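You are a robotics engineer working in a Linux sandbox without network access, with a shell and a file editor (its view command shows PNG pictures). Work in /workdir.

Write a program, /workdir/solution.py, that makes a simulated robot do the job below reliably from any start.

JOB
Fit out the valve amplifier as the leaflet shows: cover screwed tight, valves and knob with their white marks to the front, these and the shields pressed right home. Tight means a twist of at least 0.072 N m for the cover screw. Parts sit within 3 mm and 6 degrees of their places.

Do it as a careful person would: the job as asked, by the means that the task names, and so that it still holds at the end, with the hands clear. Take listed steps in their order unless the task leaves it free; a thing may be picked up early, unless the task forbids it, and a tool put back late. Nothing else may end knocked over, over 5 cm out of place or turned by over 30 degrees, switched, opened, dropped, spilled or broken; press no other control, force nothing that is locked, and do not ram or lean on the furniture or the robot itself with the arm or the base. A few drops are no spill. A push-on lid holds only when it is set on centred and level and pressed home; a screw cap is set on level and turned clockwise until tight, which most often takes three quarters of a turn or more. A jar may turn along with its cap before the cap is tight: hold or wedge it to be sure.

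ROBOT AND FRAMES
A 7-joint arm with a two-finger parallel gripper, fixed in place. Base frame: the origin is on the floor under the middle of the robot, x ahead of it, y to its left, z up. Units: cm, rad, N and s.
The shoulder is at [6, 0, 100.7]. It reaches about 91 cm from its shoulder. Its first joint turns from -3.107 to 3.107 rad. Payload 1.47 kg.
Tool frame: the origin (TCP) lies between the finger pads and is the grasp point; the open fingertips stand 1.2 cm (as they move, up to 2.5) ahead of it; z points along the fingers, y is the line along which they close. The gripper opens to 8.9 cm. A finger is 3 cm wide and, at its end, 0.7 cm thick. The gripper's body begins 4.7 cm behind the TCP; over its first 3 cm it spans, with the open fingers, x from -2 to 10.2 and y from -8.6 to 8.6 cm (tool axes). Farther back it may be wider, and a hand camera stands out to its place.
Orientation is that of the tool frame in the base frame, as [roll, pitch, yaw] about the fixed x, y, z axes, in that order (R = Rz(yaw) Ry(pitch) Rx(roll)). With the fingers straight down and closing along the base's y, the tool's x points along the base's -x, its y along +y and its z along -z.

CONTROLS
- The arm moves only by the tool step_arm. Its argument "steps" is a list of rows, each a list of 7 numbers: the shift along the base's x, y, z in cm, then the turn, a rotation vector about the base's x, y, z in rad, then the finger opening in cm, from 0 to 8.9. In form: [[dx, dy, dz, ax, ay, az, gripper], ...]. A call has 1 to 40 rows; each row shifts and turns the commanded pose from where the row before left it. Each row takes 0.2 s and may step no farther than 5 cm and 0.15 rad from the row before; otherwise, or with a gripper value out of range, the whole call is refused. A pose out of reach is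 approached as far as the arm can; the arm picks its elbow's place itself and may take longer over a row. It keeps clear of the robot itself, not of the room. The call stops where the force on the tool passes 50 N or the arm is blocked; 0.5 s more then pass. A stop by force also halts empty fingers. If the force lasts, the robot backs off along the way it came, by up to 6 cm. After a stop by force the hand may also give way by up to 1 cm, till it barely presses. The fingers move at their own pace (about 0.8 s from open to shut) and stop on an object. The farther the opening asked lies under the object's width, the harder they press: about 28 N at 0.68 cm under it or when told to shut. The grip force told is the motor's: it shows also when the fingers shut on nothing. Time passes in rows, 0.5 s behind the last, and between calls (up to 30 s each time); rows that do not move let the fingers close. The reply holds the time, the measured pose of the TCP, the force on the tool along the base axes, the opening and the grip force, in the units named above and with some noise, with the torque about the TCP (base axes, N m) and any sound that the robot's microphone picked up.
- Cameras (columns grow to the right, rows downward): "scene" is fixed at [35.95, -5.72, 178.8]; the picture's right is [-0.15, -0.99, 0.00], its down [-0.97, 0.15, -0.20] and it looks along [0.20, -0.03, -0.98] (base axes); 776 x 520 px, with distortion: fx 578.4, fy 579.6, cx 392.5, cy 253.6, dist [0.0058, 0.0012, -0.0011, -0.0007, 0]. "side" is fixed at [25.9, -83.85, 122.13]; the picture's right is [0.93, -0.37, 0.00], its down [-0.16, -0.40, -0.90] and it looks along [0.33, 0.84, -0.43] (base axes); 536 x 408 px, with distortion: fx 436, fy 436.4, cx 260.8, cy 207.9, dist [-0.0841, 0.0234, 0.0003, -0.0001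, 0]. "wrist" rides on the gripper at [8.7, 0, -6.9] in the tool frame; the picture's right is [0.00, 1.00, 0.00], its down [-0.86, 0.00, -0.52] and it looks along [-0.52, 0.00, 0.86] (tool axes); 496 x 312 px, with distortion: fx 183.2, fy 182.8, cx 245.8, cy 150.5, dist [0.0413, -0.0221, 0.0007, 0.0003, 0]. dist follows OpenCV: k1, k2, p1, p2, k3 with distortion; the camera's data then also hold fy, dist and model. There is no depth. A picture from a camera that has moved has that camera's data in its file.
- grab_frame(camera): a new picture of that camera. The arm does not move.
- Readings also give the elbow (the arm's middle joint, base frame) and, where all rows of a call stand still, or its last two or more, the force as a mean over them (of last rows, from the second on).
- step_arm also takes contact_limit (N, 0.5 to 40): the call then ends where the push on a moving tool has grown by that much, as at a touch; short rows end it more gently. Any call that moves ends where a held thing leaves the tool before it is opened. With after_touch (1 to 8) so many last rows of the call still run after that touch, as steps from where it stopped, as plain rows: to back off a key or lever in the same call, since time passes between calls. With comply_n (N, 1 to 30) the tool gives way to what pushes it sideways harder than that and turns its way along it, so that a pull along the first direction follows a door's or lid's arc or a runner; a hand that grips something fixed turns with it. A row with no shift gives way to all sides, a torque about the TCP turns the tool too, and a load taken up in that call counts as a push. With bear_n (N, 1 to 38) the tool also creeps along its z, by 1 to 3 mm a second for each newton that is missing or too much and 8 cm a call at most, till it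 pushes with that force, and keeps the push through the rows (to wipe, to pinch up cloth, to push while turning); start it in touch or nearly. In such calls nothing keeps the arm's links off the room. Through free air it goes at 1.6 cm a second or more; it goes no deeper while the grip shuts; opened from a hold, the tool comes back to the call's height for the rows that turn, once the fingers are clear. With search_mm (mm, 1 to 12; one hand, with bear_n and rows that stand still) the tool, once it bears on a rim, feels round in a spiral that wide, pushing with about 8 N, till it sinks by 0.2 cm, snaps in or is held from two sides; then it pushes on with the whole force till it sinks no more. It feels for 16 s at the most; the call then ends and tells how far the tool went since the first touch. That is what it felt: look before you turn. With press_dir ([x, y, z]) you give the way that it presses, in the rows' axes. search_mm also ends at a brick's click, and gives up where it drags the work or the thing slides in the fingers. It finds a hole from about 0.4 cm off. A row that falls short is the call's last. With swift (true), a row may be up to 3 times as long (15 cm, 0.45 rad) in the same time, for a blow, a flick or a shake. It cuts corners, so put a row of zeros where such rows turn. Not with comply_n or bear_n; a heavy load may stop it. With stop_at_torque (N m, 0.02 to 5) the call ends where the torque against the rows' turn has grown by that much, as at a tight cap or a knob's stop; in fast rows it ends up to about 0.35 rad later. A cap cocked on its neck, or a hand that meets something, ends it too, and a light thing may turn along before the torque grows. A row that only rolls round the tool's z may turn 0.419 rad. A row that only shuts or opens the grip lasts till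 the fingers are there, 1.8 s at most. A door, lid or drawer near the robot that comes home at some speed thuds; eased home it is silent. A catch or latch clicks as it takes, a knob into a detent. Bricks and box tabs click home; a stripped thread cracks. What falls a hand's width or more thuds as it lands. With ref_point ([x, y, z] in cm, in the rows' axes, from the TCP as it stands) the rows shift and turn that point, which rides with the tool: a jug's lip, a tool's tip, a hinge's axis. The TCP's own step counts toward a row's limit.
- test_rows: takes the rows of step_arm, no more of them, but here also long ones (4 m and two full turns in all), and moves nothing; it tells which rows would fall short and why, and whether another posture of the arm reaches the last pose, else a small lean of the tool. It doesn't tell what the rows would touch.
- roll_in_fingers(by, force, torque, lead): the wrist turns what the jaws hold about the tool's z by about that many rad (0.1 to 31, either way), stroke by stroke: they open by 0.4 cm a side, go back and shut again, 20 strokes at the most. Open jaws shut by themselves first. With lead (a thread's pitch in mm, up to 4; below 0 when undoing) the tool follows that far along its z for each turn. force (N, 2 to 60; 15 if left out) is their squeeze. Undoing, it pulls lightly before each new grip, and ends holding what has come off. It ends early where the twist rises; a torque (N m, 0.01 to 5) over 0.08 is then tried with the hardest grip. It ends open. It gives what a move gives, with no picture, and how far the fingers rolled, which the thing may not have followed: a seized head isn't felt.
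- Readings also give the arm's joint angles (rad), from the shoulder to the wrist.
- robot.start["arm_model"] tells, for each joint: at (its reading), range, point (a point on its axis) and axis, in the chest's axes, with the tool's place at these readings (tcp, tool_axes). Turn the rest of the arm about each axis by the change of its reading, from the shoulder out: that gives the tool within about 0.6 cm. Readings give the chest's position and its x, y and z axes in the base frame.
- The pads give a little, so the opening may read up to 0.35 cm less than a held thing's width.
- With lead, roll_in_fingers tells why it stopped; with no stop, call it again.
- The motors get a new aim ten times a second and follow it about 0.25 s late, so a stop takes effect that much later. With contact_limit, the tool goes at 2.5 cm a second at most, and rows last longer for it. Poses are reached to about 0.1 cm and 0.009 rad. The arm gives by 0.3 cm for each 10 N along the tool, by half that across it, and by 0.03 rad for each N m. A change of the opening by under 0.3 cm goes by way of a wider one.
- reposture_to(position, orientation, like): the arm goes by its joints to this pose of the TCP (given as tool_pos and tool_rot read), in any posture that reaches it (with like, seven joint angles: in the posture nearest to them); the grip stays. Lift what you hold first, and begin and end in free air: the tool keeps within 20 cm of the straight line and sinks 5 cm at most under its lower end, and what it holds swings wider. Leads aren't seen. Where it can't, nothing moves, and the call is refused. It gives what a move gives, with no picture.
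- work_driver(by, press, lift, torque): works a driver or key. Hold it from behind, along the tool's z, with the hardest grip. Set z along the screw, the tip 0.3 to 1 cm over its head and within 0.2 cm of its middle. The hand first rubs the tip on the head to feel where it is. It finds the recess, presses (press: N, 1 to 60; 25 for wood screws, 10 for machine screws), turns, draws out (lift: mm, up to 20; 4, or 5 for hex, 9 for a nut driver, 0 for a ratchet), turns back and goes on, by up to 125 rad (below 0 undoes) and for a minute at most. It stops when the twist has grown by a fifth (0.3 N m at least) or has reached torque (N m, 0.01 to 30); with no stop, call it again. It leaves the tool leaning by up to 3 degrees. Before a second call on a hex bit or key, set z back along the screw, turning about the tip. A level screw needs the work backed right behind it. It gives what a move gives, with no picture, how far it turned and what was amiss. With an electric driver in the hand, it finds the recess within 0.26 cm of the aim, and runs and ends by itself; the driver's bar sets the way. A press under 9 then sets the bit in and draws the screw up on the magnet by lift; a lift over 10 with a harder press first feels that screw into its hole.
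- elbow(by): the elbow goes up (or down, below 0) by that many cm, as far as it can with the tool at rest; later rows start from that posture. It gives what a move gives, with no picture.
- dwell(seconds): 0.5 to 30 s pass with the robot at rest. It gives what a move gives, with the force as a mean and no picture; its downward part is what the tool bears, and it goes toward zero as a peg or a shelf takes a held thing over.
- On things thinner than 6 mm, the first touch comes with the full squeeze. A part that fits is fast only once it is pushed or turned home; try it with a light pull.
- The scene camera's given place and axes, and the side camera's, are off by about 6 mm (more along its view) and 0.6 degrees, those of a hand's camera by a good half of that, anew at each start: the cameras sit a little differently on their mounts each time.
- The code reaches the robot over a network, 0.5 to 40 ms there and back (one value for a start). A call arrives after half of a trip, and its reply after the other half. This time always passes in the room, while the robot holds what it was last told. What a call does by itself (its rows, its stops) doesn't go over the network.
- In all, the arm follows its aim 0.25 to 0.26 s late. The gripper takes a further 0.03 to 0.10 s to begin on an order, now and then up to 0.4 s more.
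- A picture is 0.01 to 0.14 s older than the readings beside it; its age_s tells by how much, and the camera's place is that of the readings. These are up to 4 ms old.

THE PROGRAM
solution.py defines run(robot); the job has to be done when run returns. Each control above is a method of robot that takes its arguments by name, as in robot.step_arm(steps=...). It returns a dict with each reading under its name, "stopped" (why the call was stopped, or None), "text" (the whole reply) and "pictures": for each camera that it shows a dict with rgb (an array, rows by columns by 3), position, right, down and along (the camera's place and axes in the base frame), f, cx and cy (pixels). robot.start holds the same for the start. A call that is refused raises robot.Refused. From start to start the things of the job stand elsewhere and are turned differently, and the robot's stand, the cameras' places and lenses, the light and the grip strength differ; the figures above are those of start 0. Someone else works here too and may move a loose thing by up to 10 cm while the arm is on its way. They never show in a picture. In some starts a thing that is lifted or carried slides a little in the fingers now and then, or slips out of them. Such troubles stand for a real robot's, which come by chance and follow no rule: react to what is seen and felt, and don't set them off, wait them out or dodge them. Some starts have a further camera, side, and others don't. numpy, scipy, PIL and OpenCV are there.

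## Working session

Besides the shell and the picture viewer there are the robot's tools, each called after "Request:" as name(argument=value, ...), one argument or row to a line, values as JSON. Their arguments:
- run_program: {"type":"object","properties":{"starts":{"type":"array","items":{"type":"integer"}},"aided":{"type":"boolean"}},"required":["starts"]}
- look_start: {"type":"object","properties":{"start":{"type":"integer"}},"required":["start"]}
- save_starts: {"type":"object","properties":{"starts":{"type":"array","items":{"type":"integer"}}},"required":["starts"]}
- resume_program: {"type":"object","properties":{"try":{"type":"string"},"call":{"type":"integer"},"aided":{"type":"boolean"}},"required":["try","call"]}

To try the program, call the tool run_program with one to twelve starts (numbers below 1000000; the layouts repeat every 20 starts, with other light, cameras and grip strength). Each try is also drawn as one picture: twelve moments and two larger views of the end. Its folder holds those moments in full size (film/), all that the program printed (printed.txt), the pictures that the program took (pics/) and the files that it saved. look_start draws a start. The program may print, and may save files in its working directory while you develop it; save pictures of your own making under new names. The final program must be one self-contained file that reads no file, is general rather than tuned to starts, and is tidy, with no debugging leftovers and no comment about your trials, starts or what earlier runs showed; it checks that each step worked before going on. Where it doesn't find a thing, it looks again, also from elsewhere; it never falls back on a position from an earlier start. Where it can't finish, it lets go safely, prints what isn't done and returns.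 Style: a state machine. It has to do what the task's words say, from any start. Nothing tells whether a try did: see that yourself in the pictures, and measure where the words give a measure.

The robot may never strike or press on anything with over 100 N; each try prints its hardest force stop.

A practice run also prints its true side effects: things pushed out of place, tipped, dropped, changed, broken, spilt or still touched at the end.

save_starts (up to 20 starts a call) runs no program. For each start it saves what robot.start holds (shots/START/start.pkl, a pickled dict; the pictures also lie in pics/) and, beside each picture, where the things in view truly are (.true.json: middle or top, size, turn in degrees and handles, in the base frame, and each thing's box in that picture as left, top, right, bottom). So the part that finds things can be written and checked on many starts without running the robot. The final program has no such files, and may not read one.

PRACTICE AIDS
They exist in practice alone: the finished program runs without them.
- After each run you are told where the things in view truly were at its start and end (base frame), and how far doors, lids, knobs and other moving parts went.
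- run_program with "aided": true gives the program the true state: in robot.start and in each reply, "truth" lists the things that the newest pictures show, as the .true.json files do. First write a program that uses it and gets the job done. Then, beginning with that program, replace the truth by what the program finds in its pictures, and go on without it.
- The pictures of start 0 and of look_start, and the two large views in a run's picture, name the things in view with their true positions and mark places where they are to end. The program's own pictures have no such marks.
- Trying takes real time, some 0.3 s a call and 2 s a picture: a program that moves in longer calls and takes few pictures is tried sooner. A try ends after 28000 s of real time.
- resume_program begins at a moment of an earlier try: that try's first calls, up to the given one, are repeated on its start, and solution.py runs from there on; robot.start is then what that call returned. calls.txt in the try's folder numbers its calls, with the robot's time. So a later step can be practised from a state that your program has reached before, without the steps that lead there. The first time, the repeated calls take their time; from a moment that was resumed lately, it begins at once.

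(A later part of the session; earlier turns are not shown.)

```bash
cd /workdir; sed -n 300,570p src/f_job.py; cat dev/tail.py
```

```text
            self.undone.append(self.steps[0])
            return self.step_done()
        if self.place in self.world.fitted:
            return State.CHECK
        return State.APPROACH if self.astray else State.LOCATE

    def locate(self):
        """Look at where a part of the kind should stand, from several sides if need be, and choose the part and its hold."""
        kind = self.place.kind
        height, slant = (22.0, 0.7) if kind in VALVES else (42.0, 0.4) if kind == 'tool' else (27.0, 0.4)
        self.arm.opening = 8.9
        self.raise_elbow()
        for aim in sorted(self.world.of_kind(kind), key=lambda thing: math.dist(thing.foot, self.arm.position)):
            front = aim.yaw if kind in VALVES else self.kin.azimuth(aim.foot) + math.pi
            for side in (front if kind in VALVES else None, front + 0.8, front - 0.8, front + 1.7, front - 1.7):
                self.go(self.planner.view(aim.foot, self.arm.pose, height, side, slant))
                picture = self.eyes.hand()
                fresh = self.eyes.take_stock(picture, aim.foot, 17.0)
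                offers = [thing for holder in fresh for thing in [holder, *self.world.contents(holder)] if thing.kind == kind]
                parts = [part for part, whole in (self.eyes.part(picture, offer, 0.35) for offer in offers) if whole]
                options = [(*self.planner.choose_hold(part, self.place), part) for part in parts]
                if options:
                    _, self.hold, self.part = min(options, key=lambda option: option[0])
                    if self.hold is None:
                        raise Trouble(f'the hand has no room at the {kind}')
                    return State.APPROACH
        self.world.doubt(HOLDER.get(kind, kind))
        raise Trouble(f'no {kind} is found')

    def approach(self):
        """Hover at the part and measure it from close by."""
        self.arm.opening = self.planner.opening_for(self.part.kind)
        self.go(self.planner.hover(self.hold.pose(self.part.foot, self.part.yaw), self.part))
        seen, _ = self.eyes.part(self.eyes.hand(), self.part, 0.6)
        if seen is None or math.dist(seen.foot, self.part.foot) > 0.5 or abs(wrap(seen.yaw - self.part.yaw)) > 0.3:
            raise Trouble(f'the {self.part.kind} no longer stands as it did')
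        self.part = seen
        return State.GRASP

    def grasp(self):
        """Go in, shut the fingers and draw the part out."""
        arm, part = self.arm, self.part
        grasp = self.hold.pose(part.foot, part.yaw)
        arm.line(self.planner.hover(grasp, part))
        if not arm.line(grasp, touch=4.0):
            raise Trouble(f'the hand touched something on its way to the {part.kind}')
        arm.align(grasp, np.array([0.0, 0.0, 1.5]), 0.08)
        arm.fingers(KINDS[part.kind].width - 1.0)
        self.check_grip()
        self.hold = replace(self.hold, foot=arm.axes.T @ (part.foot - arm.position) * [1, 0, 1])
        seen = self.eyes.held(self.eyes.hand(), self.hold)
        if seen is not None and abs((seen.foot - self.hold.foot) @ tool_axes(0.0, self.hold.lean)[0]) > 0.8:
            raise Trouble(f'the {part.kind} has been moved')
        # Little of the knob or the screwdriver shows in the fingers, so only changes from this view will count.
        self.bias = (seen if seen and part.kind in ('knob', 'tool') else self.hold, self.hold)
        pull_out = self.place.clear + 1.0 - self.foot_height() if self.astray else self.world.pull_out(part)
        self.holding, self.astray, arm.snapped = True, False, False
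        self.world.take(part)
        if not arm.line(shifted(grasp, UP * pull_out), pace=0.6, touch=20.0):
            raise Trouble(f'the {part.kind} does not come free')
        self.check_grip()
        return State.NEXT

    def carry(self):
        """Bring the part over its place, and look at how it sits in the fingers and where the chassis is."""
        self.yaw, _ = self.planner.choose_yaw(self.hold, self.place)
        for _ in range(3):
            self.go(self.over(self.place.clear + 2.0))
            former = self.hold
            self.picture = self.look_holding()
            chassis = self.eyes.fit_chassis(self.picture, self.world.chassis)
            moved = chassis.score > 0.45 and self.follow_chassis(chassis, 0.45)
            if not moved and math.dist(former.foot, self.hold.foot) < 0.4 and abs(former.spin - self.hold.spin) < 0.07:
                break
        return {'cover': State.SET_DOWN, 'screw': State.FEEL_IN, 'tool': State.DRIVE}.get(self.place.kind, State.PRESS_IN)

    def set_down(self):
        """Lower the cover to the deck, and centre it on its posts from just above."""
        self.lower()
        rest = self.foot_height()
        if abs(rest) > 0.4:
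            raise Trouble('the cover does not come down on the deck')
        self.arm.align(self.over(rest + 0.1), self.hold.foot, 0.025)
        self.check_grip()
        return State.RELEASE

    def feel_in(self):
        """Peck with the screw until it is in the cover's hole, then slide it over the post until it drops in."""
        arm, place = self.arm, self.place
        cover = fit_thing(self.picture, self.world.at_home(PLACES[0]), 0.6, 0.1)
        if cover.score < 0.5:
            raise Trouble('the cover does not show')
        hole = self.world.hole_offset(cover, place)
        spread = (0.16, 0.11)       # the screw leans most easily along the pads
        in_cover = Odds(arm.pose[3], spread, 0.13, hole * max(1 - 0.06 / max(np.linalg.norm(hole), 1e-6), 0))
        in_post = Odds(arm.pose[3], spread, 0.08)
        arm.line(self.over(place.clear + 0.5, in_cover.best()), touch=3.0)
        for _ in range(20):
            if self.foot_height() > POST + 0.1:
                arm.align(self.over(place.meet + 0.25, in_cover.best()), self.hold.foot, 0.05)
                arm.line(self.over(place.home - 0.2, in_cover.best()), pace=0.1, touch=2.5)
            else:
                arm.bear(2.5, rows=7, slide=in_post.best() - self.foot_offset())
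            if self.foot_height() < POST - 0.15:
                break
            (in_cover if self.foot_height() > POST + 0.1 else in_post).missed(self.foot_offset())
        if self.foot_height() > place.home + 0.15:
            arm.bear(3.0, rows=10)
        self.check_grip()
        if not -0.25 < self.foot_height() - place.home < 0.4 or np.linalg.norm(self.foot_offset()) > 0.4:
            raise Trouble(f'the {place.name} does not drop into its post')
        return State.RELEASE

    def drive(self):
        """Feel for the screw's recess with the bit, and run the screw down until the twist has reached its mark."""
        arm, place = self.arm, self.place
        arm.nudge(np.zeros(3))
        odds, weight = Odds(arm.pose[3], (0.25, 0.14), 0.17), arm.load
        for _ in range(10):
            self.lower(odds.best())
            spot, on_head = self.foot_offset(), self.foot_height() > place.home + 0.15
            tight = self.run_down(weight)
            arm.line(shifted(arm.pose, UP * (place.clear + 0.6 - self.foot_height())), pace=0.3)
            if tight:
                return self.step_done()
            odds.missed(spot, *((0.0, 0.65) if on_head else (0.4,)))
            self.look_holding()
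        raise Trouble(f'the {place.name} does not get tight')

    def press_in(self):
        """Set the part on its socket or shaft and press until it snaps home, or at least stands well in."""
        odds = Odds(self.arm.pose[3], (0.12, 0.08), 0.15)
        for _ in range(8):
            self.poise(odds.best())
            self.push(odds.best(), (9.0, 16.0) if self.place.kind in VALVES else (7.0, 11.0))
            self.check_grip()
            odds.missed(self.foot_offset())
            if not self.arm.snapped and self.foot_height() < self.place.meet - 0.6:
                self.look_holding()
            if self.arm.snapped or self.foot_height() < self.place.meet - 0.6:
                return State.RELEASE
        raise Trouble(f'the {self.place.name} does not go in')

    def let_go(self, part):
        self.arm.fingers(self.planner.opening_for(part.kind))
        self.holding = False
        self.rise_to(part.foot[2] + KINDS[part.kind].height + 5.0)

    def release(self):
        self.world.fitted.append(self.place)
        self.let_go(self.world.at_home(self.place))
        return State.CHECK if self.arm.snapped or self.place.kind in ('cover', 'screw') else State.PRESS_TOP

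    def press_top(self):
        """Press on a part that is in but not home with the shut fingertips."""
        grip, self.hold = self.hold, self.planner.choose_press(self.hold, self.place, self.yaw)
        self.arm.fingers(0.0)
        self.arm.line(self.over(self.place.meet + 0.8))
        self.lower()
        self.push(np.zeros(2), (14.0, 28.0))
        part = Thing(grip.kind, self.site + UP * self.foot_height(), self.yaw)
        self.rise_to(self.arm.position[2] + 4.0)
        self.hold = grip
        if not self.arm.snapped:
            self.take_again(part, f'the {self.place.name} does not snap home')
        return State.CHECK

    def check(self):
        """Look at the part in its place. A valve or shield that has snapped in is home, and can only face the right way."""
        place, home = self.place, self.world.at_home(self.place)
        if place.kind in VALVES or place.kind == 'shield':
            return self.step_done()
        seen, whole = self.eyes.part(self.eyes.hand(), home, 0.5)
        if not whole:
            self.go(self.planner.view(home.foot, self.arm.pose, 20.0, side=self.troubles * 2.0))
            seen, whole = self.eyes.part(self.eyes.hand(), home, 0.5)
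        if not whole:
            raise Trouble(f'the {place.name} does not show at its place')
        if place.kind == 'cover' and max(np.linalg.norm(self.world.hole_offset(seen, head)) for head in HEADS) > 0.22:
            self.take_again(replace(seen, yaw=self.yaw + wrap(seen.yaw - home.yaw)), 'the cover is off its posts')
        if place.kind == 'knob' and abs(wrap(seen.yaw - home.yaw)) > KNOB_TOLERANCE:
            self.part = replace(home, yaw=seen.yaw)
            return State.TURN_KNOB
        return self.step_done()

    def turn_knob(self):
        """Take the knob again and turn its mark to the front."""
        arm, knob = self.arm, self.part
        error = wrap(knob.yaw - self.yaw)
        arm.opening = self.planner.opening_for('knob')
        self.go(self.over(self.place.clear + 2.0))
        if arm.line(self.over(self.place.home + 0.15), touch=4.0):
            arm.align(self.over(self.place.home + 0.15), self.hold.foot, 0.06)
            arm.fingers(KINDS['knob'].width - 1.0)
            arm.line(self.over(self.place.home + 0.15, twist=-error))
        self.let_go(knob)
        self.troubles += 1
        return State.CHECK if self.troubles < self.TRIES else State.GIVE_UP

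    def put_back(self):
        """Stand the held part where it came from; if that is a holder, look first whether it has been moved."""
        arm, world, place = self.arm, self.world, self.place
        self.yaw = self.part.yaw
        if self.part.hole is not None:
            kind, number = self.part.hole
            former, = world.of_kind(kind)
            short = rot_z(self.yaw - self.hold.spin) @ (-9.0 - 3.0 * (self.troubles % 3), 0.0, 0.0)
            self.go(self.over(15.0, short[:2]) if kind == 'stand' else self.over(place.clear + 4.0))
            found = self.eyes.take_stock(self.look_holding(), former.foot, 14.0, [kind])
            if not found:
                raise Trouble(f'the {kind} is not in sight')
            foot = found[0].point(*HOLES[kind][number][1:])
            if math.dist(foot, self.part.foot) > 0.5:
                self.part = replace(self.part, foot=foot, yaw=self.part.yaw + wrap(found[0].yaw - former.yaw))
                self.yaw = self.part.yaw
        self.go(self.over(place.clear + 1.5))
        odds = Odds(arm.pose[3], (0.3, 0.18), 0.2)
        for _ in range(10):
            self.lower(odds.best())
            self.check_grip()
            odds.missed(self.foot_offset())
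            if abs(self.foot_height()) < 0.45:
                self.let_go(self.part)
                world.restore(self.part)
                return self.step_done()
        raise Trouble(f'the {place.name} does not go back')

    def recover(self):
        """Get clear, look at the chassis or the whole bench anew, and take up the step again."""
        arm = self.arm
        if self.holding:
            self.check_grip()
            free = not arm.snapped and arm.line(shifted(arm.pose, UP * max(self.place.clear + 2.0 - self.foot_height(), 0.3)),
                                                pace=0.3, touch=20.0)
            if not free and self.action == 'fit' and np.linalg.norm(self.foot_offset()) < 0.6:
                return State.RELEASE
            self.rise_to(arm.position[2] + self.world.bench + 18.0 - arm.at(self.hold.foot)[2])
            chassis = self.eyes.refind_chassis(self.look_holding())
            if chassis is not None:
                self.follow_chassis(chassis, 0.45)
            return State.NEXT
        arm.fingers(max(arm.opening, arm.gap + 1.4))
        self.rise_to(self.world.bench + 20.0)
        return State.NEXT if self.calibrated and self.troubles % 2 else State.SURVEY

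    def give_up(self):
        """Leave the rest undone. What is held goes back where it stood or, failing that, is set down where it is."""
        self.undone += [step for step in self.steps if step not in self.undone]
        if self.holding and self.action != 'put back':
            self.steps, self.troubles = [('put back', way_back(self.place.name, self.hold.kind))], 0
            return State.RECOVER
        if self.holding:
            self.arm.line(shifted(self.arm.pose, UP * (self.world.bench - 0.5 - self.arm.at(self.hold.foot)[2])), touch=3.0)
            self.arm.fingers(self.planner.opening_for(self.hold.kind))
            self.holding = False
        return State.FINISH

    def finish(self):
        """Leave the hand open and clear of the work."""
        self.rise_to(self.world.bench + 26.0)
        self.surveys = 0
        self.park()
        return State.DONE


def run(robot):
    Job(robot).run()


# ---- development wrapper
import pickle, time, traceback
np.set_printoptions(precision=2, suppress=True, linewidth=220)
NAMES = {'amplifier chassis': 'chassis', 'transformer cover': 'cover', 'cover screw': 'screw', 'volume knob': 'knob', 'rectifier valve': 'rectifier', 'driver valve': 'driver', 'power valve': 'power', 'valve shield': 'shield', 'valve rack': 'rack', 'cover screw block': 'block', 'blue screwdriver block': 'stand', 'electric cross screwdriver': 'tool'}
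PLAIN = ('t', 'tool_pos', 'tool_rot', 'force', 'mean force', 'moment', 'finger_gap', 'gripper_force', 'joint angles', 'elbow', 'chest position', 'chest axes', "joints allow a turn about the tool's z of")
class Spy:
    def __init__(s, robot):
        s.r, s.start, s.Refused, s.log, s.job, s.state, s.truth, s.n = robot, robot.start, robot.Refused, [], None, '', [], 0
    def __getattr__(s, name):
        def call(**kw):
            d = getattr(s.r, name)(**kw); s.n += 1; j = s.job
            if name == 'grab_frame':
                s.truth = d.get('truth', [])
                s.log.append(dict(n=s.n, state=s.state, step=(j.action, j.place.name) if j.steps else None, nsteps=len(j.steps), cam=kw['camera'], pic=d['pictures'][kw['camera']], truth=s.truth,
                                  reply={k: v for k, v in j.arm.reply.items() if k not in ('pictures', 'truth', 'arm_model')}, mount=j.eyes.mount.copy(), holding=j.holding, yaw=j.yaw, opening=j.arm.opening, snapped=j.arm.snapped,
                                  hold=j.hold and vars(j.hold).copy(), part=j.part and vars(j.part).copy(), chassis=j.world.chassis and vars(j.world.chassis).copy(), bias=j.bias and [vars(b).copy() for b in j.bias], visited=list(j.world.visited),
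                                  loose=[vars(t).copy() for t in j.world.loose], emptied=set(j.world.emptied), fitted=[p.name for p in j.world.fitted], corr=dict(j.eyes.corrections)))
            else:
                extra = [l for l in d['text'].split('\n') if l.split(':')[0] not in PLAIN and 'so far' not in l]
                feel = s.state in ('feel_in', 'press_in', 'press_top', 'drive', 'put_back', 'set_down', 'turn_knob') and j.steps and ('contact_limit' in kw or 'bear_n' in kw or 'mean force' in d and len(kw['steps']) == 3)
                if feel:
                    print(f"      #{s.n} foot", np.array(d['tool_pos']) + Rotation.from_euler('xyz', d['tool_rot']).apply(j.hold.foot) - j.site, 'bear' if 'bear_n' in kw else 'line' if 'contact_limit' in kw else 'nudge', d.get('mean force', d['force']), f"Mz={d['moment'][2]} gap={d['finger_gap']}", [e[:40] for e in extra] or '')
                elif extra or VERBOSE:
                    print(f"      #{s.n} {name} { {k: v for k, v in kw.items() if k not in ('steps', 'press_dir', 'like', 'position', 'orientation')} } t={d['t']} p={d['tool_pos']} F={d.get('mean force', d['force'])} gap={d['finger_gap']} gf={d['gripper_force']}", [e[:90] for e in extra])
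            return d
        return call
    def true(s, kind, near):
        best = None
        for x in s.truth:
            if NAMES.get(x['name']) == kind:
                h = {'chassis': 11.0, 'tool': 30.6}.get(kind, KINDS[kind].height)
                t = Thing(kind, np.array([*x['centre'][:2], x['centre'][2] - h / 2]), wrap(math.radians(x['yaw'] + {'chassis': 90, 'knob': -90}.get(kind, 0))), x['tilt'])
                if best is None or math.dist(t.foot, near) < math.dist(best.foot, near): best = t
        return best
    def cmp(s, tag, t):
        g = s.true(t.kind, t.foot)
        e = wrap(t.yaw - g.yaw) if g else 0
        if t.kind in ('cover', 'block', 'stand'): e = wrap(2 * e) / 2
        if t.kind == 'tool': e = wrap(4 * e) / 4
        if t.kind in ('screw', 'shield'): e = 0
        print(f'   {tag} {t.kind} {t.foot} s={t.score:.2f}', f'err {t.foot - g.foot} yaw {math.degrees(e):.1f} tilt {g.score}' if g else 'no truth')
class DevJob(Job):
    pass
def traced(name):
    def state(self):
        spy = self.robot; spy.state = name; t0 = time.process_time()
        if name != 'next': print(f"#{spy.n} t={self.arm.reply['t']} {name} {self.place.name if self.steps else ''}")
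        place = self.place if self.steps else None
        out = getattr(Job, name)(self)
        if name == 'calibrate': print('   mount', np.round(self.eyes.mount, 3).tolist()); spy.cmp('', self.world.chassis)
        if name in ('survey', 'calibrate', 'sweep'): print('   ', [(t.kind, np.round(t.foot[:2], 1).tolist(), round(t.score, 2)) for t in self.world.loose])
        if name in ('locate', 'approach'): spy.cmp('', self.part)
        if name in ('locate', 'grasp', 'carry'): print(f'   hold {self.hold.foot} lean {math.degrees(self.hold.lean):.1f} spin {math.degrees(self.hold.spin):.1f}')
        if name == 'carry':
            A = self.arm.axes @ self.hold.axes(); h = {'tool': 30.6}.get(self.hold.kind, KINDS[self.hold.kind].height) / 2
            spy.cmp('in hand', Thing(self.hold.kind, self.arm.at(self.hold.foot) + h * (A[:, 2] - UP), math.atan2(A[1, 0], A[0, 0])))
            spy.cmp('fit', self.eyes.fit_chassis(self.picture, self.world.chassis))
        if name == 'check':
            if PEEK and spy.log[-1]['state'] != 'check': self.eyes.hand()
            if spy.log[-1]['state'] == 'check': spy.cmp('RESULT', self.world.at_home(place))
            if place.kind == 'screw': spy.cmp('RESULT', self.world.at_home(PLACES[0]))
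        return out
    return state
for _s in State:
    if _s is not State.DONE: setattr(DevJob, _s.name.lower(), traced(_s.name.lower()))
VERBOSE = False; ONLY = None; RESUME = None; FIRST = 'NEXT'; PEEK = True; experiment = None
def make_job(robot):
    spy = Spy(robot)
    if not RESUME:
        spy.job = job = DevJob(spy); return spy, job
    import base64, zlib
    st, e = pickle.loads(zlib.decompress(base64.b64decode(RESUME)))
    spy.start = st; spy.job = job = DevJob(spy); spy.n = e['n']
    job.arm.note(robot.start if 'tool_pos' in robot.start else robot.dwell(seconds=0.5)); job.arm.opening = e['opening']; job.arm.snapped = e['snapped']
    w = job.world; w.chassis = Thing(**e['chassis']); w.loose = [Thing(**t) for t in e['loose']]; w.emptied = e['emptied']; w.visited = e['visited']
    w.fitted = [p for p in PLACES if p.name in e['fitted']]; job.eyes.mount = e['mount']; job.eyes.corrections = e['corr']; job.calibrated = True
    job.holding = e['holding']; job.hold = e['hold'] and Hold(**e['hold']); job.part = e['part'] and Thing(**e['part']); job.yaw = e.get('yaw', 0.0)
    job.bias = e['bias'] and [Hold(**b) for b in e['bias']]
    job.steps = job.steps[[(a, p.name) for a, p in job.steps].index(e['step']):]
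    return spy, job
def run(robot):
    import sys
    out = sys.stdout; sys.stdout = open('trace.txt', 'w')
    spy, job = make_job(robot)
    job.steps = [s for s in job.steps if ONLY is None or s[1].kind in ONLY]
    try:
        if experiment: experiment(spy, job)
        else: job.run(State[FIRST]) if RESUME else job.run()
    except Exception: traceback.print_exc(file=sys.stdout)
    sys.stdout.close(); sys.stdout = out
    lines = open('trace.txt').read().splitlines()
    for l in [l for l in lines if l and l[0] not in ' #'][-(40 if experiment else 6):]: print(l[:200 if experiment else 120])
    pickle.dump(dict(log=spy.log, start={k: v for k, v in spy.start.items()}), open('log.pkl', 'wb'))
```

Request:
run_program(
  starts=[0,2,3,4,8,10,11,13],
  aided=true,
)

```text
start 0: the program ran to its end; ended at 1397 s after 1171 calls; force stops 0; side effects: none; picture: runs/035_start0/film.png
truly, at the start (base frame, cm): amplifier chassis middle [53.8, -8.0, 78.5], turned -90.0 degrees; transformer cover middle [52.6, -36.4, 75.6], turned -88.0 degrees; cover screw middle [62.6, -36.9, 75.6], turned 164.0 degrees; cover screw middle [61.6, -40.3, 75.6], turned 164.0 degrees; volume knob middle [52.9, -27.6, 73.9], turned -50.0 degrees; rectifier valve middle [65.8, 16.9, 79.5], turned -141.0 degrees; driver valve middle [53.3, 23.3, 78.6], turned 159.0 degrees; driver valve middle [57.8, 16.3, 78.6], turned -126.0 degrees; power valve middle [61.3, 23.8, 80.4], turned 144.0 degrees; power valve middle [69.3, 24.3, 80.4], turned -161.0 degrees; valve shield middle [44.2, -31.2, 77.1], turned 180.0 degrees; valve shield middle [45.7, -41.5, 77.1], turned 179.0 degrees; cross screwdriver middle [45.0, 36.0, 74.5], turned -90.0 degrees; electric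 cross screwdriver middle [62.7, 38.5, 88.9], turned -90.0 degrees; woofer screw middle [52.3, 33.1, 75.6], turned 180.0 degrees; woofer screw middle [52.3, 36.7, 75.6], turned 180.0 degrees
truly, at the end (base frame, cm): amplifier chassis middle [53.8, -8.0, 78.5], turned -90.0 degrees; transformer cover middle [60.5, -8.1, 81.4], turned -90.0 degrees; cover screw middle [60.4, -4.1, 83.4], turned 159.0 degrees; cover screw middle [60.4, -11.9, 83.4], turned 15.0 degrees; volume knob middle [47.2, -8.0, 79.9], turned -90.0 degrees; rectifier valve middle [53.6, -8.0, 82.8], turned 180.0 degrees; driver valve middle [47.8, -14.8, 81.9], turned 180.0 degrees; driver valve middle [57.7, 16.5, 78.6], turned -124.0 degrees; power valve middle [61.3, 23.8, 80.4], turned 144.0 degrees; power valve middle [69.3, 24.3, 80.4], turned -161.0 degrees; valve shield middle [44.2, -31.2, 77.1], turned 180.0 degrees; valve shield middle [45.7, -41.5, 77.1], turned 179.0 degrees; cross screwdriver middle [45.0, 36.0, 74.5], turned -90.0 degrees; woofer screw middle [52.3, 33.1, 75.6], turned 180.0 degrees; woofer screw middle [52.3, 36.7, 75.6], turned 180.0 degrees; electric cross screwdriver middle [62.7, 38.5, 88.9], turned -90.0 degrees
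truly, parts that move: way bar (green end pushed in: it drives in; red: o slides from -5 (shut) to 5 (open) mm: 5 at the start, 5 to 5 on the way, 5 at the end; electric cross screwdriver shaft turns from 0 (shut) to 360 (open) degrees: -0 at the start, -4530.2 to -0 on the way, -4530.2 at the end
press_in: the left driver valve does not go in
press_in: the left driver valve does not go in
press_in: the left driver valve does not go in
press_in: the left driver valve does not go in
press_in: the left driver valve does not go in
Not done: fit the left driver valve, fit the right shield, fit the left shield, fit the right power valve, fit the left

start 2: the program ran to its end; ended at 734 s after 465 calls; force stops 0; side effects: none; picture: runs/035_start2/film.png
truly, at the start (base frame, cm): amplifier chassis middle [63.8, 7.0, 78.5], turned -90.0 degrees; transformer cover middle [65.7, -20.1, 75.6], turned -88.0 degrees; cover screw middle [74.9, -19.0, 75.6], turned -180.0 degrees; cover screw middle [74.9, -22.6, 75.6], turned -180.0 degrees; volume knob middle [82.0, -7.8, 73.9], turned -10.0 degrees; rectifier valve middle [67.1, 27.9, 79.5], turned -137.0 degrees; driver valve middle [54.2, 33.4, 78.6], turned 163.0 degrees; driver valve middle [59.1, 26.9, 78.6], turned -122.0 degrees; power valve middle [62.1, 34.5, 80.4], turned 148.0 degrees; power valve middle [70.0, 35.6, 80.4], turned -157.0 degrees; valve shield middle [56.0, -14.8, 77.1], turned 48.0 degrees; valve shield middle [54.3, -25.4, 77.1], turned -154.0 degrees; electric cross screwdriver middle [83.5, -17.8, 88.9], turned -86.0 degrees
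truly, at the end (base frame, cm): amplifier chassis middle [63.8, 7.0, 78.5], turned -90.0 degrees; transformer cover middle [70.5, 6.9, 81.4], turned 90.0 degrees; cover screw middle [70.4, 3.1, 83.4], turned -83.0 degrees; cover screw middle [70.4, 10.9, 83.4], turned 130.0 degrees; volume knob middle [57.2, 7.0, 79.9], turned -91.0 degrees; rectifier valve middle [63.6, 7.0, 82.9], turned 180.0 degrees; driver valve middle [57.7, 0.2, 81.9], turned 180.0 degrees; driver valve middle [57.8, 13.8, 81.9], turned 180.0 degrees; power valve middle [63.3, -4.8, 83.7], turned 180.0 degrees; power valve middle [63.4, 18.7, 83.8], turned 180.0 degrees; valve shield middle [57.8, 0.2, 82.9], turned -172.0 degrees; valve shield middle [57.8, 13.8, 82.9], turned 121.0 degrees
truly, parts that move: way bar (green end pushed in: it drives in; red: o slides from -5 (shut) to 5 (open) mm: 5 at the start, 5 to 5 on the way, 5 at the end; electric cross screwdriver shaft turns from 0 (shut) to 360 (open) degrees: -0 at the start, -4588.6 to -0 on the way, -0 at the end
carry: there is no clear way
The amplifier is fitted out.

start 3: the program ran to its end; ended at 846 s after 511 calls; force stops 0; side effects: none; picture: runs/035_start3/film.png
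truly, at the start (base frame, cm): amplifier chassis middle [53.8, -3.0, 78.5], turned -90.0 degrees; transformer cover middle [53.9, -26.8, 75.6], turned -83.0 degrees; cover screw middle [62.2, -30.3, 75.6], turned -143.0 degrees; cover screw middle [64.4, -33.2, 75.6], turned -143.0 degrees; volume knob middle [65.4, -23.4, 73.9], turned -55.0 degrees; rectifier valve middle [69.3, 20.9, 79.5], turned -128.0 degrees; driver valve middle [55.7, 24.4, 78.6], turned 172.0 degrees; driver valve middle [61.6, 18.6, 78.6], turned -113.0 degrees; power valve middle [63.4, 26.7, 80.4], turned 157.0 degrees; power valve middle [71.0, 29.0, 80.4], turned -148.0 degrees; valve shield middle [43.3, -25.2, 77.1], turned -178.0 degrees; valve shield middle [47.5, -37.1, 77.1], turned -165.0 degrees; electric cross screwdriver middle [73.3, -24.4, 88.9], turned -102.0 degrees; way bar (green end pushed in: it drives in; red: o middle [72.9, -24.3, 83.8], slid to 0.5 (shut -0.5, open 0.5); electric cross screwdriver shaft middle [73.4, -24.4, 78.5], turned to -0.0 degrees (shut 0.0, open 360.0); cover screw block middle [63.3, -31.8, 74.2], turned -53.0 degrees
truly, at the end (base frame, cm): amplifier chassis middle [53.8, -3.0, 78.5], turned -90.0 degrees; transformer cover middle [60.5, -3.1, 81.4], turned -89.0 degrees; cover screw middle [60.4, 0.9, 83.4], turned 41.0 degrees; cover screw middle [60.4, -6.9, 83.4], turned 62.0 degrees; volume knob middle [47.2, -3.0, 79.9], turned -89.0 degrees; rectifier valve middle [53.6, -3.0, 82.8], turned 180.0 degrees; driver valve middle [47.8, 3.8, 81.9], turned 180.0 degrees; driver valve middle [47.7, -9.8, 81.9], turned 180.0 degrees; power valve middle [63.4, 26.7, 80.4], turned 157.0 degrees; power valve middle [71.0, 29.0,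 80.4], turned -148.0 degrees; valve shield middle [47.8, -9.8, 82.9], turned -26.0 degrees; valve shield middle [54.0, -27.0, 75.1], turned 7.0 degrees
truly, parts that move: way bar (green end pushed in: it drives in; red: o slides from -5 (shut) to 5 (open) mm: 5 at the start, 5 to 5 on the way, 5 at the end; electric cross screwdriver shaft turns from 0 (shut) to 360 (open) degrees: -0 at the start, -4466.2 to -0 on the way, -4466.2 at the end
locate: no shield is found
locate: there is no pose to look from
locate: there is no pose to look from
locate: there is no pose to look from
locate: there is no pose to look from
Not done: fit the left shield, fit the right power valve, fit the left power valve

start 4: the program ran to its end; ended at 820 s after 553 calls; force stops 0; side effects: none; picture: runs/035_start4/film.png
truly, at the start (base frame, cm): amplifier chassis middle [58.8, -8.0, 78.5], turned -90.0 degrees; transformer cover middle [59.8, -32.1, 75.6], turned -100.0 degrees; cover screw middle [70.2, -38.6, 75.6], turned -171.0 degrees; cover screw middle [70.8, -42.2, 75.6], turned -171.0 degrees; volume knob middle [69.3, -26.8, 73.9], turned -95.0 degrees; rectifier valve middle [63.7, 14.5, 79.5], turned -145.0 degrees; driver valve middle [51.6, 21.6, 78.6], turned 155.0 degrees; driver valve middle [55.7, 14.4, 78.6], turned -130.0 degrees; power valve middle [59.6, 21.6, 80.4], turned 140.0 degrees; power valve middle [67.6, 21.7, 80.4], turned -165.0 degrees; valve shield middle [52.0, -30.0, 77.1], turned -5.0 degrees; valve shield middle [50.8, -42.1, 77.1], turned 171.0 degrees; electric cross screwdriver middle [79.5, -32.9, 88.9], turned -73.0 degrees; way bar (green end pushed in: it drives in; red: o middle [79.1, -33.0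, 83.8], slid to 0.5 (shut -0.5, open 0.5)
truly, at the end (base frame, cm): amplifier chassis middle [58.8, -8.0, 78.5], turned -90.0 degrees; transformer cover middle [65.4, -8.0, 81.4], turned -90.0 degrees; cover screw middle [65.4, -11.9, 83.4], turned 118.0 degrees; cover screw middle [65.4, -4.1, 83.4], turned 127.0 degrees; volume knob middle [52.2, -8.0, 79.9], turned -89.0 degrees; rectifier valve middle [58.6, -8.0, 82.9], turned -180.0 degrees; driver valve middle [52.8, -14.8, 81.9], turned -180.0 degrees; driver valve middle [52.8, -1.2, 81.9], turned -180.0 degrees; power valve middle [58.3, -19.8, 83.7], turned -180.0 degrees; power valve middle [58.3, 3.8, 83.7], turned -180.0 degrees; valve shield middle [52.8, -14.8, 82.9], turned 150.0 degrees; valve shield middle [52.8, -1.2, 82.9], turned -10.0 degrees; cross screwdriver middle [50.0, 36.0, 74.5], turned -90.0 degrees; woofer screw middle [57.3, 33.1, 75.6], turned 180.0 degrees; valve rack middle [59.6, 18.0, 74.3], turned -90.0 degrees; woofer screw middle [57.3, 36.7, 75.6], turned -180.0 degrees
truly, parts that move: way bar (green end pushed in: it drives in; red: o slides from -5 (shut) to 5 (open) mm: 5 at the start, 5 to 5 on the way, 5 at the end; electric cross screwdriver shaft turns from 0 (shut) to 360 (open) degrees: -0 at the start, -8754.3 to -0 on the way, -0 at the end
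grasp: the tool has been moved
grasp: the tool has been moved
survey: there is no clear way
grasp: the tool has been moved
survey: there is no clear way
The amplifier is fitted out.

start 8: the program ran to its end; ended at 1288 s after 975 calls; force stops 0; side effects: none; picture: runs/035_start8/film.png
truly, at the start (base frame, cm): amplifier chassis middle [63.8, -3.0, 78.5], turned -90.0 degrees; transformer cover middle [64.4, -29.2, 75.6], turned -95.0 degrees; cover screw middle [71.5, -34.3, 75.6], turned 175.0 degrees; cover screw middle [71.1, -37.9, 75.6], turned 175.0 degrees; volume knob middle [73.9, -22.5, 73.9], turned -22.0 degrees; rectifier valve middle [68.1, 18.7, 79.5], turned -147.0 degrees; driver valve middle [56.3, 26.2, 78.6], turned 153.0 degrees; driver valve middle [60.1, 18.9, 78.6], turned -132.0 degrees; power valve middle [64.3, 26.0, 80.4], turned 138.0 degrees; power valve middle [72.3, 25.7, 80.4], turned -167.0 degrees; valve shield middle [56.3, -23.1, 77.1], turned 174.0 degrees; valve shield middle [55.5, -33.8, 77.1], turned 164.0 degrees; electric cross screwdriver middle [81.6, -23.5, 88.9], turned -99.0 degrees; way bar (green end pushed in: it drives in; red: o middle [81.1, -23.5, 83.8], slid to 0.5 (shut -0.5, open 0.5); cover screw block middle [71.3, -36.1, 74.2], turned -95.0 degrees; electric cross screwdriver shaft middle [81.6, -23.5, 78.5], turned to -0.0 degrees (shut 0.0, open 360.0)
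truly, at the end (base frame, cm): amplifier chassis middle [63.8, -3.0, 78.5], turned -90.0 degrees; transformer cover middle [70.4, -3.0, 81.4], turned -90.0 degrees; cover screw middle [70.4, -6.9, 83.4], turned 131.0 degrees; cover screw middle [70.4, 0.9, 83.4], turned 151.0 degrees; volume knob middle [57.2, -3.0, 79.9], turned -90.0 degrees; rectifier valve middle [63.6, -3.0, 82.9], turned 180.0 degrees; driver valve middle [57.8, -9.8, 81.9], turned 180.0 degrees; driver valve middle [60.2, 18.9, 78.6], turned -128.0 degrees; power valve middle [64.3, 26.0, 80.4], turned 138.0 degrees; power valve middle [72.3, 25.7, 80.4], turned -167.0 degrees; valve shield middle [56.3, -23.1, 77.1], turned 174.0 degrees; valve shield middle [55.5, -33.8, 77.1], turned 164.0 degrees
truly, parts that move: way bar (green end pushed in: it drives in; red: o slides from -5 (shut) to 5 (open) mm: 5 at the start, 5 to 5 on the way, 5 at the end; electric cross screwdriver shaft turns from 0 (shut) to 360 (open) degrees: -0 at the start, -4479.6 to -0 on the way, -4479.6 at the end
press_in: the left driver valve does not go in
press_in: the left driver valve does not go in
press_in: the left driver valve does not go in
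press_in: the left driver valve does not go in
press_in: the left driver valve does not go in
Not done: fit the left driver valve, fit the right shield, fit the left shield, fit the right power valve, fit the left

start 10: the program ran to its end; ended at 197 s after 118 calls; force stops 0; side effects: none; picture: runs/035_start10/film.png
truly, at the start (base frame, cm): amplifier chassis middle [63.8, -8.0, 78.5], turned -90.0 degrees; transformer cover middle [64.4, -31.6, 75.6], turned 88.0 degrees; cover screw middle [64.0, -40.8, 75.6], turned 175.0 degrees; cover screw middle [63.7, -44.4, 75.6], turned 175.0 degrees; volume knob middle [71.4, -32.1, 73.9], turned -8.0 degrees; rectifier valve middle [73.9, 13.9, 79.5], turned -166.0 degrees; driver valve middle [65.3, 25.0, 78.6], turned 134.0 degrees; driver valve middle [66.4, 16.8, 78.6], turned -151.0 degrees; power valve middle [72.7, 22.1, 80.4], turned 119.0 degrees; power valve middle [80.2, 19.2, 80.4], turned 174.0 degrees; valve shield middle [54.9, -30.7, 77.1], turned 170.0 degrees; valve shield middle [55.6, -38.3, 77.1], turned -141.0 degrees; cross screwdriver middle [55.0, 36.0, 74.5], turned -90.0 degrees
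truly, at the end (base frame, cm): amplifier chassis middle [63.8, -8.0, 78.5], turned -90.0 degrees; transformer cover middle [70.4, -8.0, 81.4], turned 90.0 degrees; cover screw middle [70.4, -11.9, 83.9], turned 177.0 degrees; cover screw middle [70.4, -4.1, 83.9], turned -150.0 degrees; volume knob middle [71.4, -32.1, 73.9], turned -8.0 degrees; rectifier valve middle [73.9, 13.9, 79.5], turned -166.0 degrees; driver valve middle [65.3, 25.0, 78.6], turned 134.0 degrees; driver valve middle [66.4, 16.8, 78.6], turned -151.0 degrees; power valve middle [72.7, 22.1, 80.4], turned 119.0 degrees; power valve middle [80.2, 19.2, 80.4], turned 174.0 degrees; valve shield middle [54.9, -30.7, 77.1], turned 170.0 degrees; valve shield middle [55.6, -38.3, 77.1], turned -141.0 degrees
truly, parts that move: way bar (green end pushed in: it drives in; red: o slides from -5 (shut) to 5 (open) mm: 5 at the start, 5 to 5 on the way, 5 at the end; electric cross screwdriver shaft turns from 0 (shut) to 360 (open) degrees: -0 at the start, -0 to -0 on the way, -0 at the end
locate: the hand has no room at the tool
locate: the hand has no room at the tool
locate: the hand has no room at the tool
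locate: the hand has no room at the tool
locate: the hand has no room at the tool
Not done: tighten the right screw, tighten the left screw, put back the screwdriver, fit the knob, fit the rectifier, fi

start 11: the program ran to its end; ended at 774 s after 384 calls; force stops 0; side effects: none; picture: runs/035_start11/film.png
truly, at the start (base frame, cm): amplifier chassis middle [60.4, 1.2, 78.5], turned 90.0 degrees; transformer cover middle [58.5, -21.6, 75.6], turned -95.0 degrees; volume knob middle [67.0, -18.3, 73.9], turned 5.0 degrees; rectifier valve middle [75.2, 22.9, 79.5], turned -137.0 degrees; driver valve middle [62.3, 28.3, 78.6], turned 163.0 degrees; driver valve middle [67.3, 21.8, 78.6], turned -122.0 degrees; power valve middle [70.2, 29.5, 80.4], turned 148.0 degrees; power valve middle [78.1, 30.7, 80.4], turned -157.0 degrees; valve shield middle [49.0, -19.3, 77.1], turned 163.0 degrees; valve shield middle [48.8, -28.3, 77.1], turned 168.0 degrees
truly, at the end (base frame, cm): amplifier chassis middle [60.4, 1.2, 78.5], turned 90.0 degrees; transformer cover middle [53.7, 1.1, 81.4], turned 90.0 degrees; volume knob middle [67.0, 1.2, 79.9], turned 89.0 degrees; rectifier valve middle [60.5, 1.2, 82.8], turned 0.0 degrees; driver valve middle [66.3, 8.0, 81.9], turned 0.0 degrees; driver valve middle [67.3, 21.8, 78.6], turned -122.0 degrees; power valve middle [70.2, 29.5, 80.4], turned 148.0 degrees; power valve middle [78.1, 30.7, 80.4], turned -157.0 degrees; valve shield middle [49.0, -19.3, 77.1], turned 163.0 degrees; valve shield middle [48.8, -28.3, 77.1], turned 168.0 degrees
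truly, parts that move: way bar (green end pushed in: it drives in; red: o slides from -5 (shut) to 5 (open) mm: 5 at the start, 5 to 5 on the way, 5 at the end; electric cross screwdriver shaft turns from 0 (shut) to 360 (open) degrees: -0 at the start, -4597.8 to -0 on the way, -0 at the end
locate: no driver is found
locate: no driver is found
locate: no driver is found
locate: no driver is found
locate: no driver is found
Not done: fit the left driver valve, fit the right shield, fit the left shield, fit the right power valve, fit the left

start 13: the program ran to its end; ended at 699 s after 460 calls; force stops 0; side effects: none; picture: runs/035_start13/film.png
truly, at the start (base frame, cm): amplifier chassis middle [32.4, -29.6, 78.5], turned -135.0 degrees; transformer cover middle [14.2, -51.5, 75.6], turned -132.0 degrees; cover screw middle [19.4, -57.1, 75.6], turned 143.0 degrees; cover screw middle [17.2, -60.0, 75.6], turned 143.0 degrees; volume knob middle [25.9, -50.6, 73.9], turned -27.0 degrees; rectifier valve middle [49.7, -18.7, 79.5], turned 170.0 degrees; driver valve middle [46.2, -5.2, 78.6], turned 110.0 degrees; driver valve middle [44.0, -13.1, 78.6], turned -175.0 degrees; power valve middle [51.9, -10.8, 80.4], turned 95.0 degrees; power valve middle [57.6, -16.4, 80.4], turned 150.0 degrees; valve shield middle [12.8, -36.6, 77.1], turned 139.0 degrees; valve shield middle [6.8, -44.3, 77.1], turned 123.0 degrees; electric cross screwdriver middle [27.0, -64.2, 88.9], turned -130.0 degrees; cross screwdriver middle [37.1, -49.4, 74.5], turned -123.0 degrees; way bar (green end pushed in: it drives in; red: o middle [26.6, -63.9, 83.8], slid to 0.5 (shut -0.5, open 0.5); electric cross screwdriver shaft middle [27.1,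 -64.3, 78.5], turned to -0.0 degrees (shut 0.0, open 360.0)
truly, at the end (base frame, cm): amplifier chassis middle [32.4, -29.6, 78.5], turned -135.0 degrees; transformer cover middle [37.1, -34.2, 81.4], turned -135.0 degrees; cover screw middle [39.8, -31.5, 83.4], turned -42.0 degrees; volume knob middle [27.7, -24.9, 79.9], turned -133.0 degrees; rectifier valve middle [32.2, -29.4, 82.9], turned 135.0 degrees; driver valve middle [23.3, -30.1, 81.9], turned 135.0 degrees; driver valve middle [32.9, -20.5, 81.9], turned 135.0 degrees; power valve middle [23.9, -37.7, 83.8], turned 135.0 degrees; power valve middle [40.3, -20.8, 83.7], turned 135.0 degrees; valve shield middle [33.0, -20.5, 82.9], turned -121.0 degrees; valve shield middle [23.3, -30.1, 82.9], turned -97.0 degrees; valve rack middle [49.4, -13.3, 74.3], turned -135.0 degrees; woofer screw middle [60.4, 0.6, 75.6], turned 135.0 degrees; cross screwdriver middle [57.3, 7.8, 74.5], turned -135.0 degrees; electric cross screwdriver middle [71.6, -3.0, 88.9], turned -135.0 degrees; woofer screw middle [62.9, 3.1, 75.6], turned 135.0 degrees
truly, parts that move: way bar (green end pushed in: it drives in; red: o slides from -5 (shut) to 5 (open) mm: 5 at the start, 5 to 5 on the way, 5 at the end; electric cross screwdriver shaft turns from 0 (shut) to 360 (open) degrees: -0 at the start, -4595.9 to -0 on the way, -0 at the end
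The amplifier is fitted out.
```

```bash
cd /workdir; cat src/c_see.py
```

```text
# ----------------------------------------------------------------------------------------------------- vision

GREY, BLACK, WHITE, STEEL = (105, 104, 102), (22, 22, 22), (215, 215, 215), (175, 175, 175)
CREAM, WOOD, GREEN, COPPER = (190, 178, 138), (175, 128, 78), (72, 102, 88), (175, 95, 45)
TO_FEATURES = np.array([[1 / 3, 1 / 3, 1 / 3], [0.8, 0.0, -0.8], [-0.8, 1.6, -0.8]], np.float32)
TOOL_COLOURS = {'stand': (28, 62, 150), 'other stand': (200, 150, 20)}
# Radii of a valve's base at its side, foot and neck, and radius and height of the rim of its silvered cap.
VALVE_LOOKS = {'rectifier': (1.66, 1.58, 1.48, 1.25, 10.5), 'driver': (1.51, 1.47, 1.42, 1.02, 8.72),
               'power': (1.64, 1.55, 1.45, 1.36, 12.18)}
SLOTS = np.arange(-3, 4) * 0.7
TOOL_SKIRT = 11.5       # height of the lower edge of the screwdriver's body over its tip


def features(rgb):
    """Log brightness, warmth and greenness: exposure and colour cast only shift them."""
    return cv2.transform(np.log(np.asarray(rgb, np.float32) + 12.0), TO_FEATURES)


class Picture:
    """A camera's picture with its place, which a mount correction (shift and turn in its own axes) amends."""

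    def __init__(self, data, place, mount=np.zeros(6)):
        self.rgb = np.asarray(data['rgb'])
        self.focal = np.array([data['f'], data.get('fy', data['f'])])
        self.centre = np.array([data['cx'], data['cy']])
        self.dist = np.array(data.get('dist', np.zeros(5)), float)
        self.given = (np.array(place, float), np.array([data['right'], data['down'], data['along']], float).T)
        self.remount(mount)
        self.features = features(self.rgb)
        sharp, mean = (cv2.GaussianBlur(self.rgb.astype(np.float32), (0, 0), blur) for blur in (0.6, 3.0))
        self.slopes = [cv2.transform(cv2.Sobel(sharp, -1, *order, scale=1 / 8) / (mean + 12.0), TO_FEATURES)
                       for order in ((1, 0), (0, 1))]
        self.free = np.ones(self.rgb.shape[:2], np.uint8)

    def remount(self, mount):
        place, axes = self.given
        self.place = place + axes @ mount[:3]
        self.axes = axes @ Rotation.from_rotvec(mount[3:]).as_matrix()

    def project(self, points, precision=np.float32):
        """Pixels of points; those that the lens cannot show fall outside the picture."""
        local = (np.asarray(points, float) - self.place) @ self.axes
        depth = np.maximum(local[..., 2], 1e-3)
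        x, y = local[..., 0] / depth, local[..., 1] / depth
        r2, (k1, k2, p1, p2) = x * x + y * y, self.dist[:4]
        gain = 1 + r2 * (k1 + k2 * r2)
        pixels = np.stack([x * gain + 2 * p1 * x * y + p2 * (r2 + 2 * x * x),
                           y * gain + p1 * (r2 + 2 * y * y) + 2 * p2 * x * y], -1) * self.focal + self.centre
        return np.where((r2 < 2.9)[..., None], pixels, -50.0).astype(precision)

    def on_level(self, pixel, z):
        """The point at height z that a pixel shows."""
        matrix = np.array([[self.focal[0], 0, self.centre[0]], [0, self.focal[1], self.centre[1]], [0, 0, 1.0]])
        ray = self.axes @ np.r_[cv2.undistortPoints(np.array([[pixel]], float), matrix, self.dist).ravel(), 1.0]
        return self.place + ray * (z - self.place[2]) / ray[2]

    def mask_out(self, centres, radii):
        """Mark what these spheres of the robot hide."""
        for centre, radius in zip(centres, radii):
            sight = unit(centre - self.place)
            side = unit(np.cross(sight, self.axes[:, 1]))
            rim = self.project([centre + radius * (math.cos(a) * side + math.sin(a) * np.cross(sight, side))
                                for a in np.arange(0, 2 * math.pi, 0.4)])
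            rim = rim[rim[:, 0] != -50.0]
            if len(rim) > 2:
                cv2.fillConvexPoly(self.free, np.round(rim).astype(np.int32), 0)

    def sample(self, image, points):
        """Values of an image at points, which are arranged in rows and columns."""
        return cv2.remap(image, self.project(points), None, cv2.INTER_LINEAR)

    def shows(self, points):
        pixels = self.project(np.reshape(points, (1, -1, 3)))
        return cv2.remap(self.free, pixels, None, cv2.INTER_NEAREST).reshape(np.shape(points)[:-1]) > 0

    def plan(self, centre, half, step):
        """The level plane through centre seen from above: columns along x, rows along y; and where it is in view."""
        ticks = np.arange(-round(half / step), round(half / step) + 1) * step
        points = centre + np.stack([*np.meshgrid(ticks, ticks), np.zeros((len(ticks),) * 2)], -1)
        pixels = self.project(points)
        blur = 0.45 * step * self.focal[0] / np.linalg.norm(centre - self.place)
        image = cv2.GaussianBlur(self.features, (0, 0), blur) if blur > 0.5 else self.features
        view, seen = cv2.remap(image, pixels, None, cv2.INTER_LINEAR), cv2.remap(self.free, pixels, None, cv2.INTER_NEAREST) > 0
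        view[~seen] = np.median(view[seen], axis=0) if seen.any() else 0.0
        return view, seen


class Sketch:
    """A small drawing of a thing from above, in its own axes, to be matched with a plan view."""
    FINE = 4

    def __init__(self, half_u, half_v, step, ground):
        self.step, self.count = step, np.array([round(half_u / step), round(half_v / step)])
        columns, rows = (2 * self.count + 1) * self.FINE
        self.canvas = np.full((rows, columns, 3), ground, np.uint8)

    def fill(self, points, colour):
        pixels = (np.asarray(points) / self.step + self.count + 0.5) * self.FINE - 0.5
        cv2.fillConvexPoly(self.canvas, cv2.convexHull(np.round(pixels * 16).astype(np.int32)), colour, cv2.LINE_8, 4)

    def box(self, u, v, half_u, half_v, colour, to=(0.0, 0.0)):
        corners = np.array([(u + a * half_u, v + b * half_v) for a in (-1, 1) for b in (-1, 1)])
        self.fill(np.r_[corners, corners + to], colour)

    def disc(self, u, v, radius, colour, to=(0.0, 0.0)):
        """A disc, drawn out toward another centre where an upright cylinder is seen at a slant."""
        ring = circle(radius, 24)[:, :2] + (u, v)
        self.fill(np.r_[ring, ring + to], colour)

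    def template(self):
        small = cv2.resize(self.canvas, tuple(2 * self.count + 1), interpolation=cv2.INTER_AREA)
        return features(cv2.GaussianBlur(small, (0, 0), 0.6))


def circle(radius, count, z=0.0):
    angles = np.arange(count) * 2 * math.pi / count
    return np.stack([radius * np.cos(angles), radius * np.sin(angles), np.full(count, z)], 1)


def sketch(kind, step, slant, tool=None):
    """The template of a kind and the height that it lies at; slant is how things shift per cm of height over it."""
    slant = np.asarray(slant)
    if kind == 'chassis':
        art = Sketch(11.0, 16.0, step, GREY)
        art.box(0, 0, 10, 15, GREEN)
        for place in PLACES:
            if place.kind in VALVES:
                art.disc(place.u, place.v, 1.6, (150, 148, 140) if place.kind == 'driver' else (200, 195, 175))
        for v in (-11.8, 11.8):
            art.box(*(np.array([6.6, v]) + 3 * slant), 3.0, 3.0, BLACK)
        art.box(*(np.array([6.6, 0.0]) + 3 * slant), 2.2, 1.3, COPPER)
        art.box(*(np.array([6.6, 0.0]) + 4 * slant), 1.1, 2.5, (70, 70, 72))
    elif kind == 'rack':
        art = Sketch(11.7, 7.2, step, GREY)
        art.box(0, 0, 10.5, 6, WOOD)
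        for valve, u, v, _ in HOLES[kind]:
            art.disc(u, v, 0.85 * KINDS[valve].radius, (100, 92, 80), slant * (KINDS[valve].height - 3.0))
    elif kind == 'block':
        art = Sketch(4.8, 2.9, step, GREY)
        art.box(0, 0, 3.6, 1.8, WOOD)
    elif kind in TOOL_COLOURS:
        art = Sketch(8.7, 8.7, step, GREY)
        art.box(0, 0, 5.25, 3.5, (120, 85, 50), -6.5 * slant)
        art.box(0, 0, 5.25, 3.5, WOOD)
        art.disc(0, 0, 0.5, (90, 65, 40))
        if tool is not None:
            art.box(*(4.5 * slant), 2.2, 2.2, tool, 13.5 * slant)
    elif kind == 'cover':
        art = Sketch(5.6, 3.4, step, GREY)
        art.box(0, 0, 5, 2.8, CREAM)
        for u in SLOTS:
            art.box(u, 0, 0.15, 1.7, (45, 42, 35))
        for u in (-3.9, 3.9):
            art.disc(u, 0, 0.3, (60, 55, 45))
    elif kind == 'shield':
        art = Sketch(2.7, 2.7, step, GREY)
        art.disc(0, 0, 2.05, STEEL)
        art.disc(0, 0, 0.9, (70, 70, 70))
    else:
        art = Sketch(2.8, 2.8, step, GREY)
        art.disc(0, 0, 1.35, (32, 32, 32), -1.8 * slant)
    return art.template()


SEARCH = {   # plan step, yaw step in degrees, yaw range in degrees
    'chassis': (0.5, 5, 360), 'rack': (0.4, 5, 360), 'block': (0.25, 6, 180), 'stand': (0.3, 6, 180),
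    'other stand': (0.3, 6, 180), 'cover': (0.2, 6, 180), 'shield': (0.2, 1, 1), 'knob': (0.2, 1, 1)}


def search(picture, kind, centre, half, count=3, colour=None):
    """The best matches of a kind within half of centre, which gives the height that it stands at."""
    step, turn, span = SEARCH[kind]
    shape = KINDS[kind]
    level = np.asarray(centre, float) + UP * shape.height
    view, seen = picture.plan(level, half + step * math.hypot(*sketch(kind, step, np.zeros(2)).shape[:2]) / 2, step)
    size, middle = view.shape[0], (view.shape[0] - 1) / 2
    slant = (level - picture.place)[:2] / (picture.place[2] - level[2]) * (half < 20)
    found, apart = [], min(0.9 * shape.width, 6.0)
    for yaw in np.radians(np.arange(0, span, turn)):
        axes = rot_z(yaw)[:2, :2]
        to_view = np.c_[axes, middle - axes @ [middle, middle]]
        turned = cv2.warpAffine(view, to_view, (size, size), flags=cv2.INTER_LINEAR | cv2.WARP_INVERSE_MAP,
                                borderMode=cv2.BORDER_REPLICATE)
        template = sketch(kind, step, slant @ axes, colour)
        scores = match(turned, template)
        for _ in range(count):
            _, score, _, (column, row) = cv2.minMaxLoc(scores)
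            pixel = to_view @ np.r_[peak(scores, row, column) + (np.array(template.shape[1::-1]) - 1) / 2, 1.0]
            offset = (pixel - middle) * step
            if np.abs(offset).max() <= half and seen[round(pixel[1]), round(pixel[0])]:
                found.append(Thing(kind, np.asarray(centre, float) + np.r_[offset, 0.0], wrap(yaw), score))
            cv2.circle(scores, (column, row), round(apart / step), -1.0, -1)
    best = []
    for thing in sorted(found, key=lambda t: -t.score):
        if all(math.dist(thing.foot, other.foot) > apart or (span > 180 and abs(wrap(thing.yaw - other.yaw)) > 2.0)
               for other in best):
            best.append(thing)
    return best[:count]


def search_stand(picture, kind, centre, half):
    """Matches of a stand with its electric screwdriver, which shows as a large blue or yellow patch."""
    step, stands = 0.4, []
    view, seen = picture.plan(centre + UP * 16.0, half, step)
    warmth = view[..., 1] - np.median(view[..., 1])
    mask = warmth < -0.55 if kind == 'stand' else (warmth > 0.85) & (view[..., 2] > 0.35)
    mask = cv2.morphologyEx((mask & seen).astype(np.uint8), cv2.MORPH_OPEN, np.ones((4, 4), np.uint8))
    _, _, stats, middles = cv2.connectedComponentsWithStats(mask)
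    for area, middle in zip(stats[1:, cv2.CC_STAT_AREA] * step ** 2, middles[1:]):
        if 11.0 < area < 130.0:
            near = centre + np.r_[(middle - (len(view) - 1) / 2) * step, 0.0]
            stands += search(picture, kind, near, 6.0, 1, TOOL_COLOURS[kind])
    return [stand for stand in stands if stand.score > 0.45]


def match(view, template):
    """Normalised correlation, damped where the view has far less contrast than the template."""
    rows, columns = template.shape[:2]
    centred = template - template.mean((0, 1))
    product = cv2.matchTemplate(view - view.mean((0, 1)), centred, cv2.TM_CCORR)
    mean, square = (cv2.blur(image, (columns, rows), anchor=(0, 0))[:product.shape[0], :product.shape[1]]
                    for image in (view, view * view))
    own = float((centred ** 2).sum(2).mean())
    spread = np.maximum((square - mean * mean).sum(2), 0) + 0.04 * own
    return product / (rows * columns * np.sqrt(spread * own))


def peak(scores, row, column):
    """Column and row of a maximum, to a fraction of a pixel."""
    def vertex(line, at):
        if not 0 < at < len(line) - 1:
            return at
        a, b, c = line[at - 1:at + 2]
        return at + float(np.clip((a - c) / min(2 * (a - 2 * b + c), -1e-9), -0.5, 0.5))
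    return np.array([vertex(scores[row], column), vertex(scores[:, column], row)])
```

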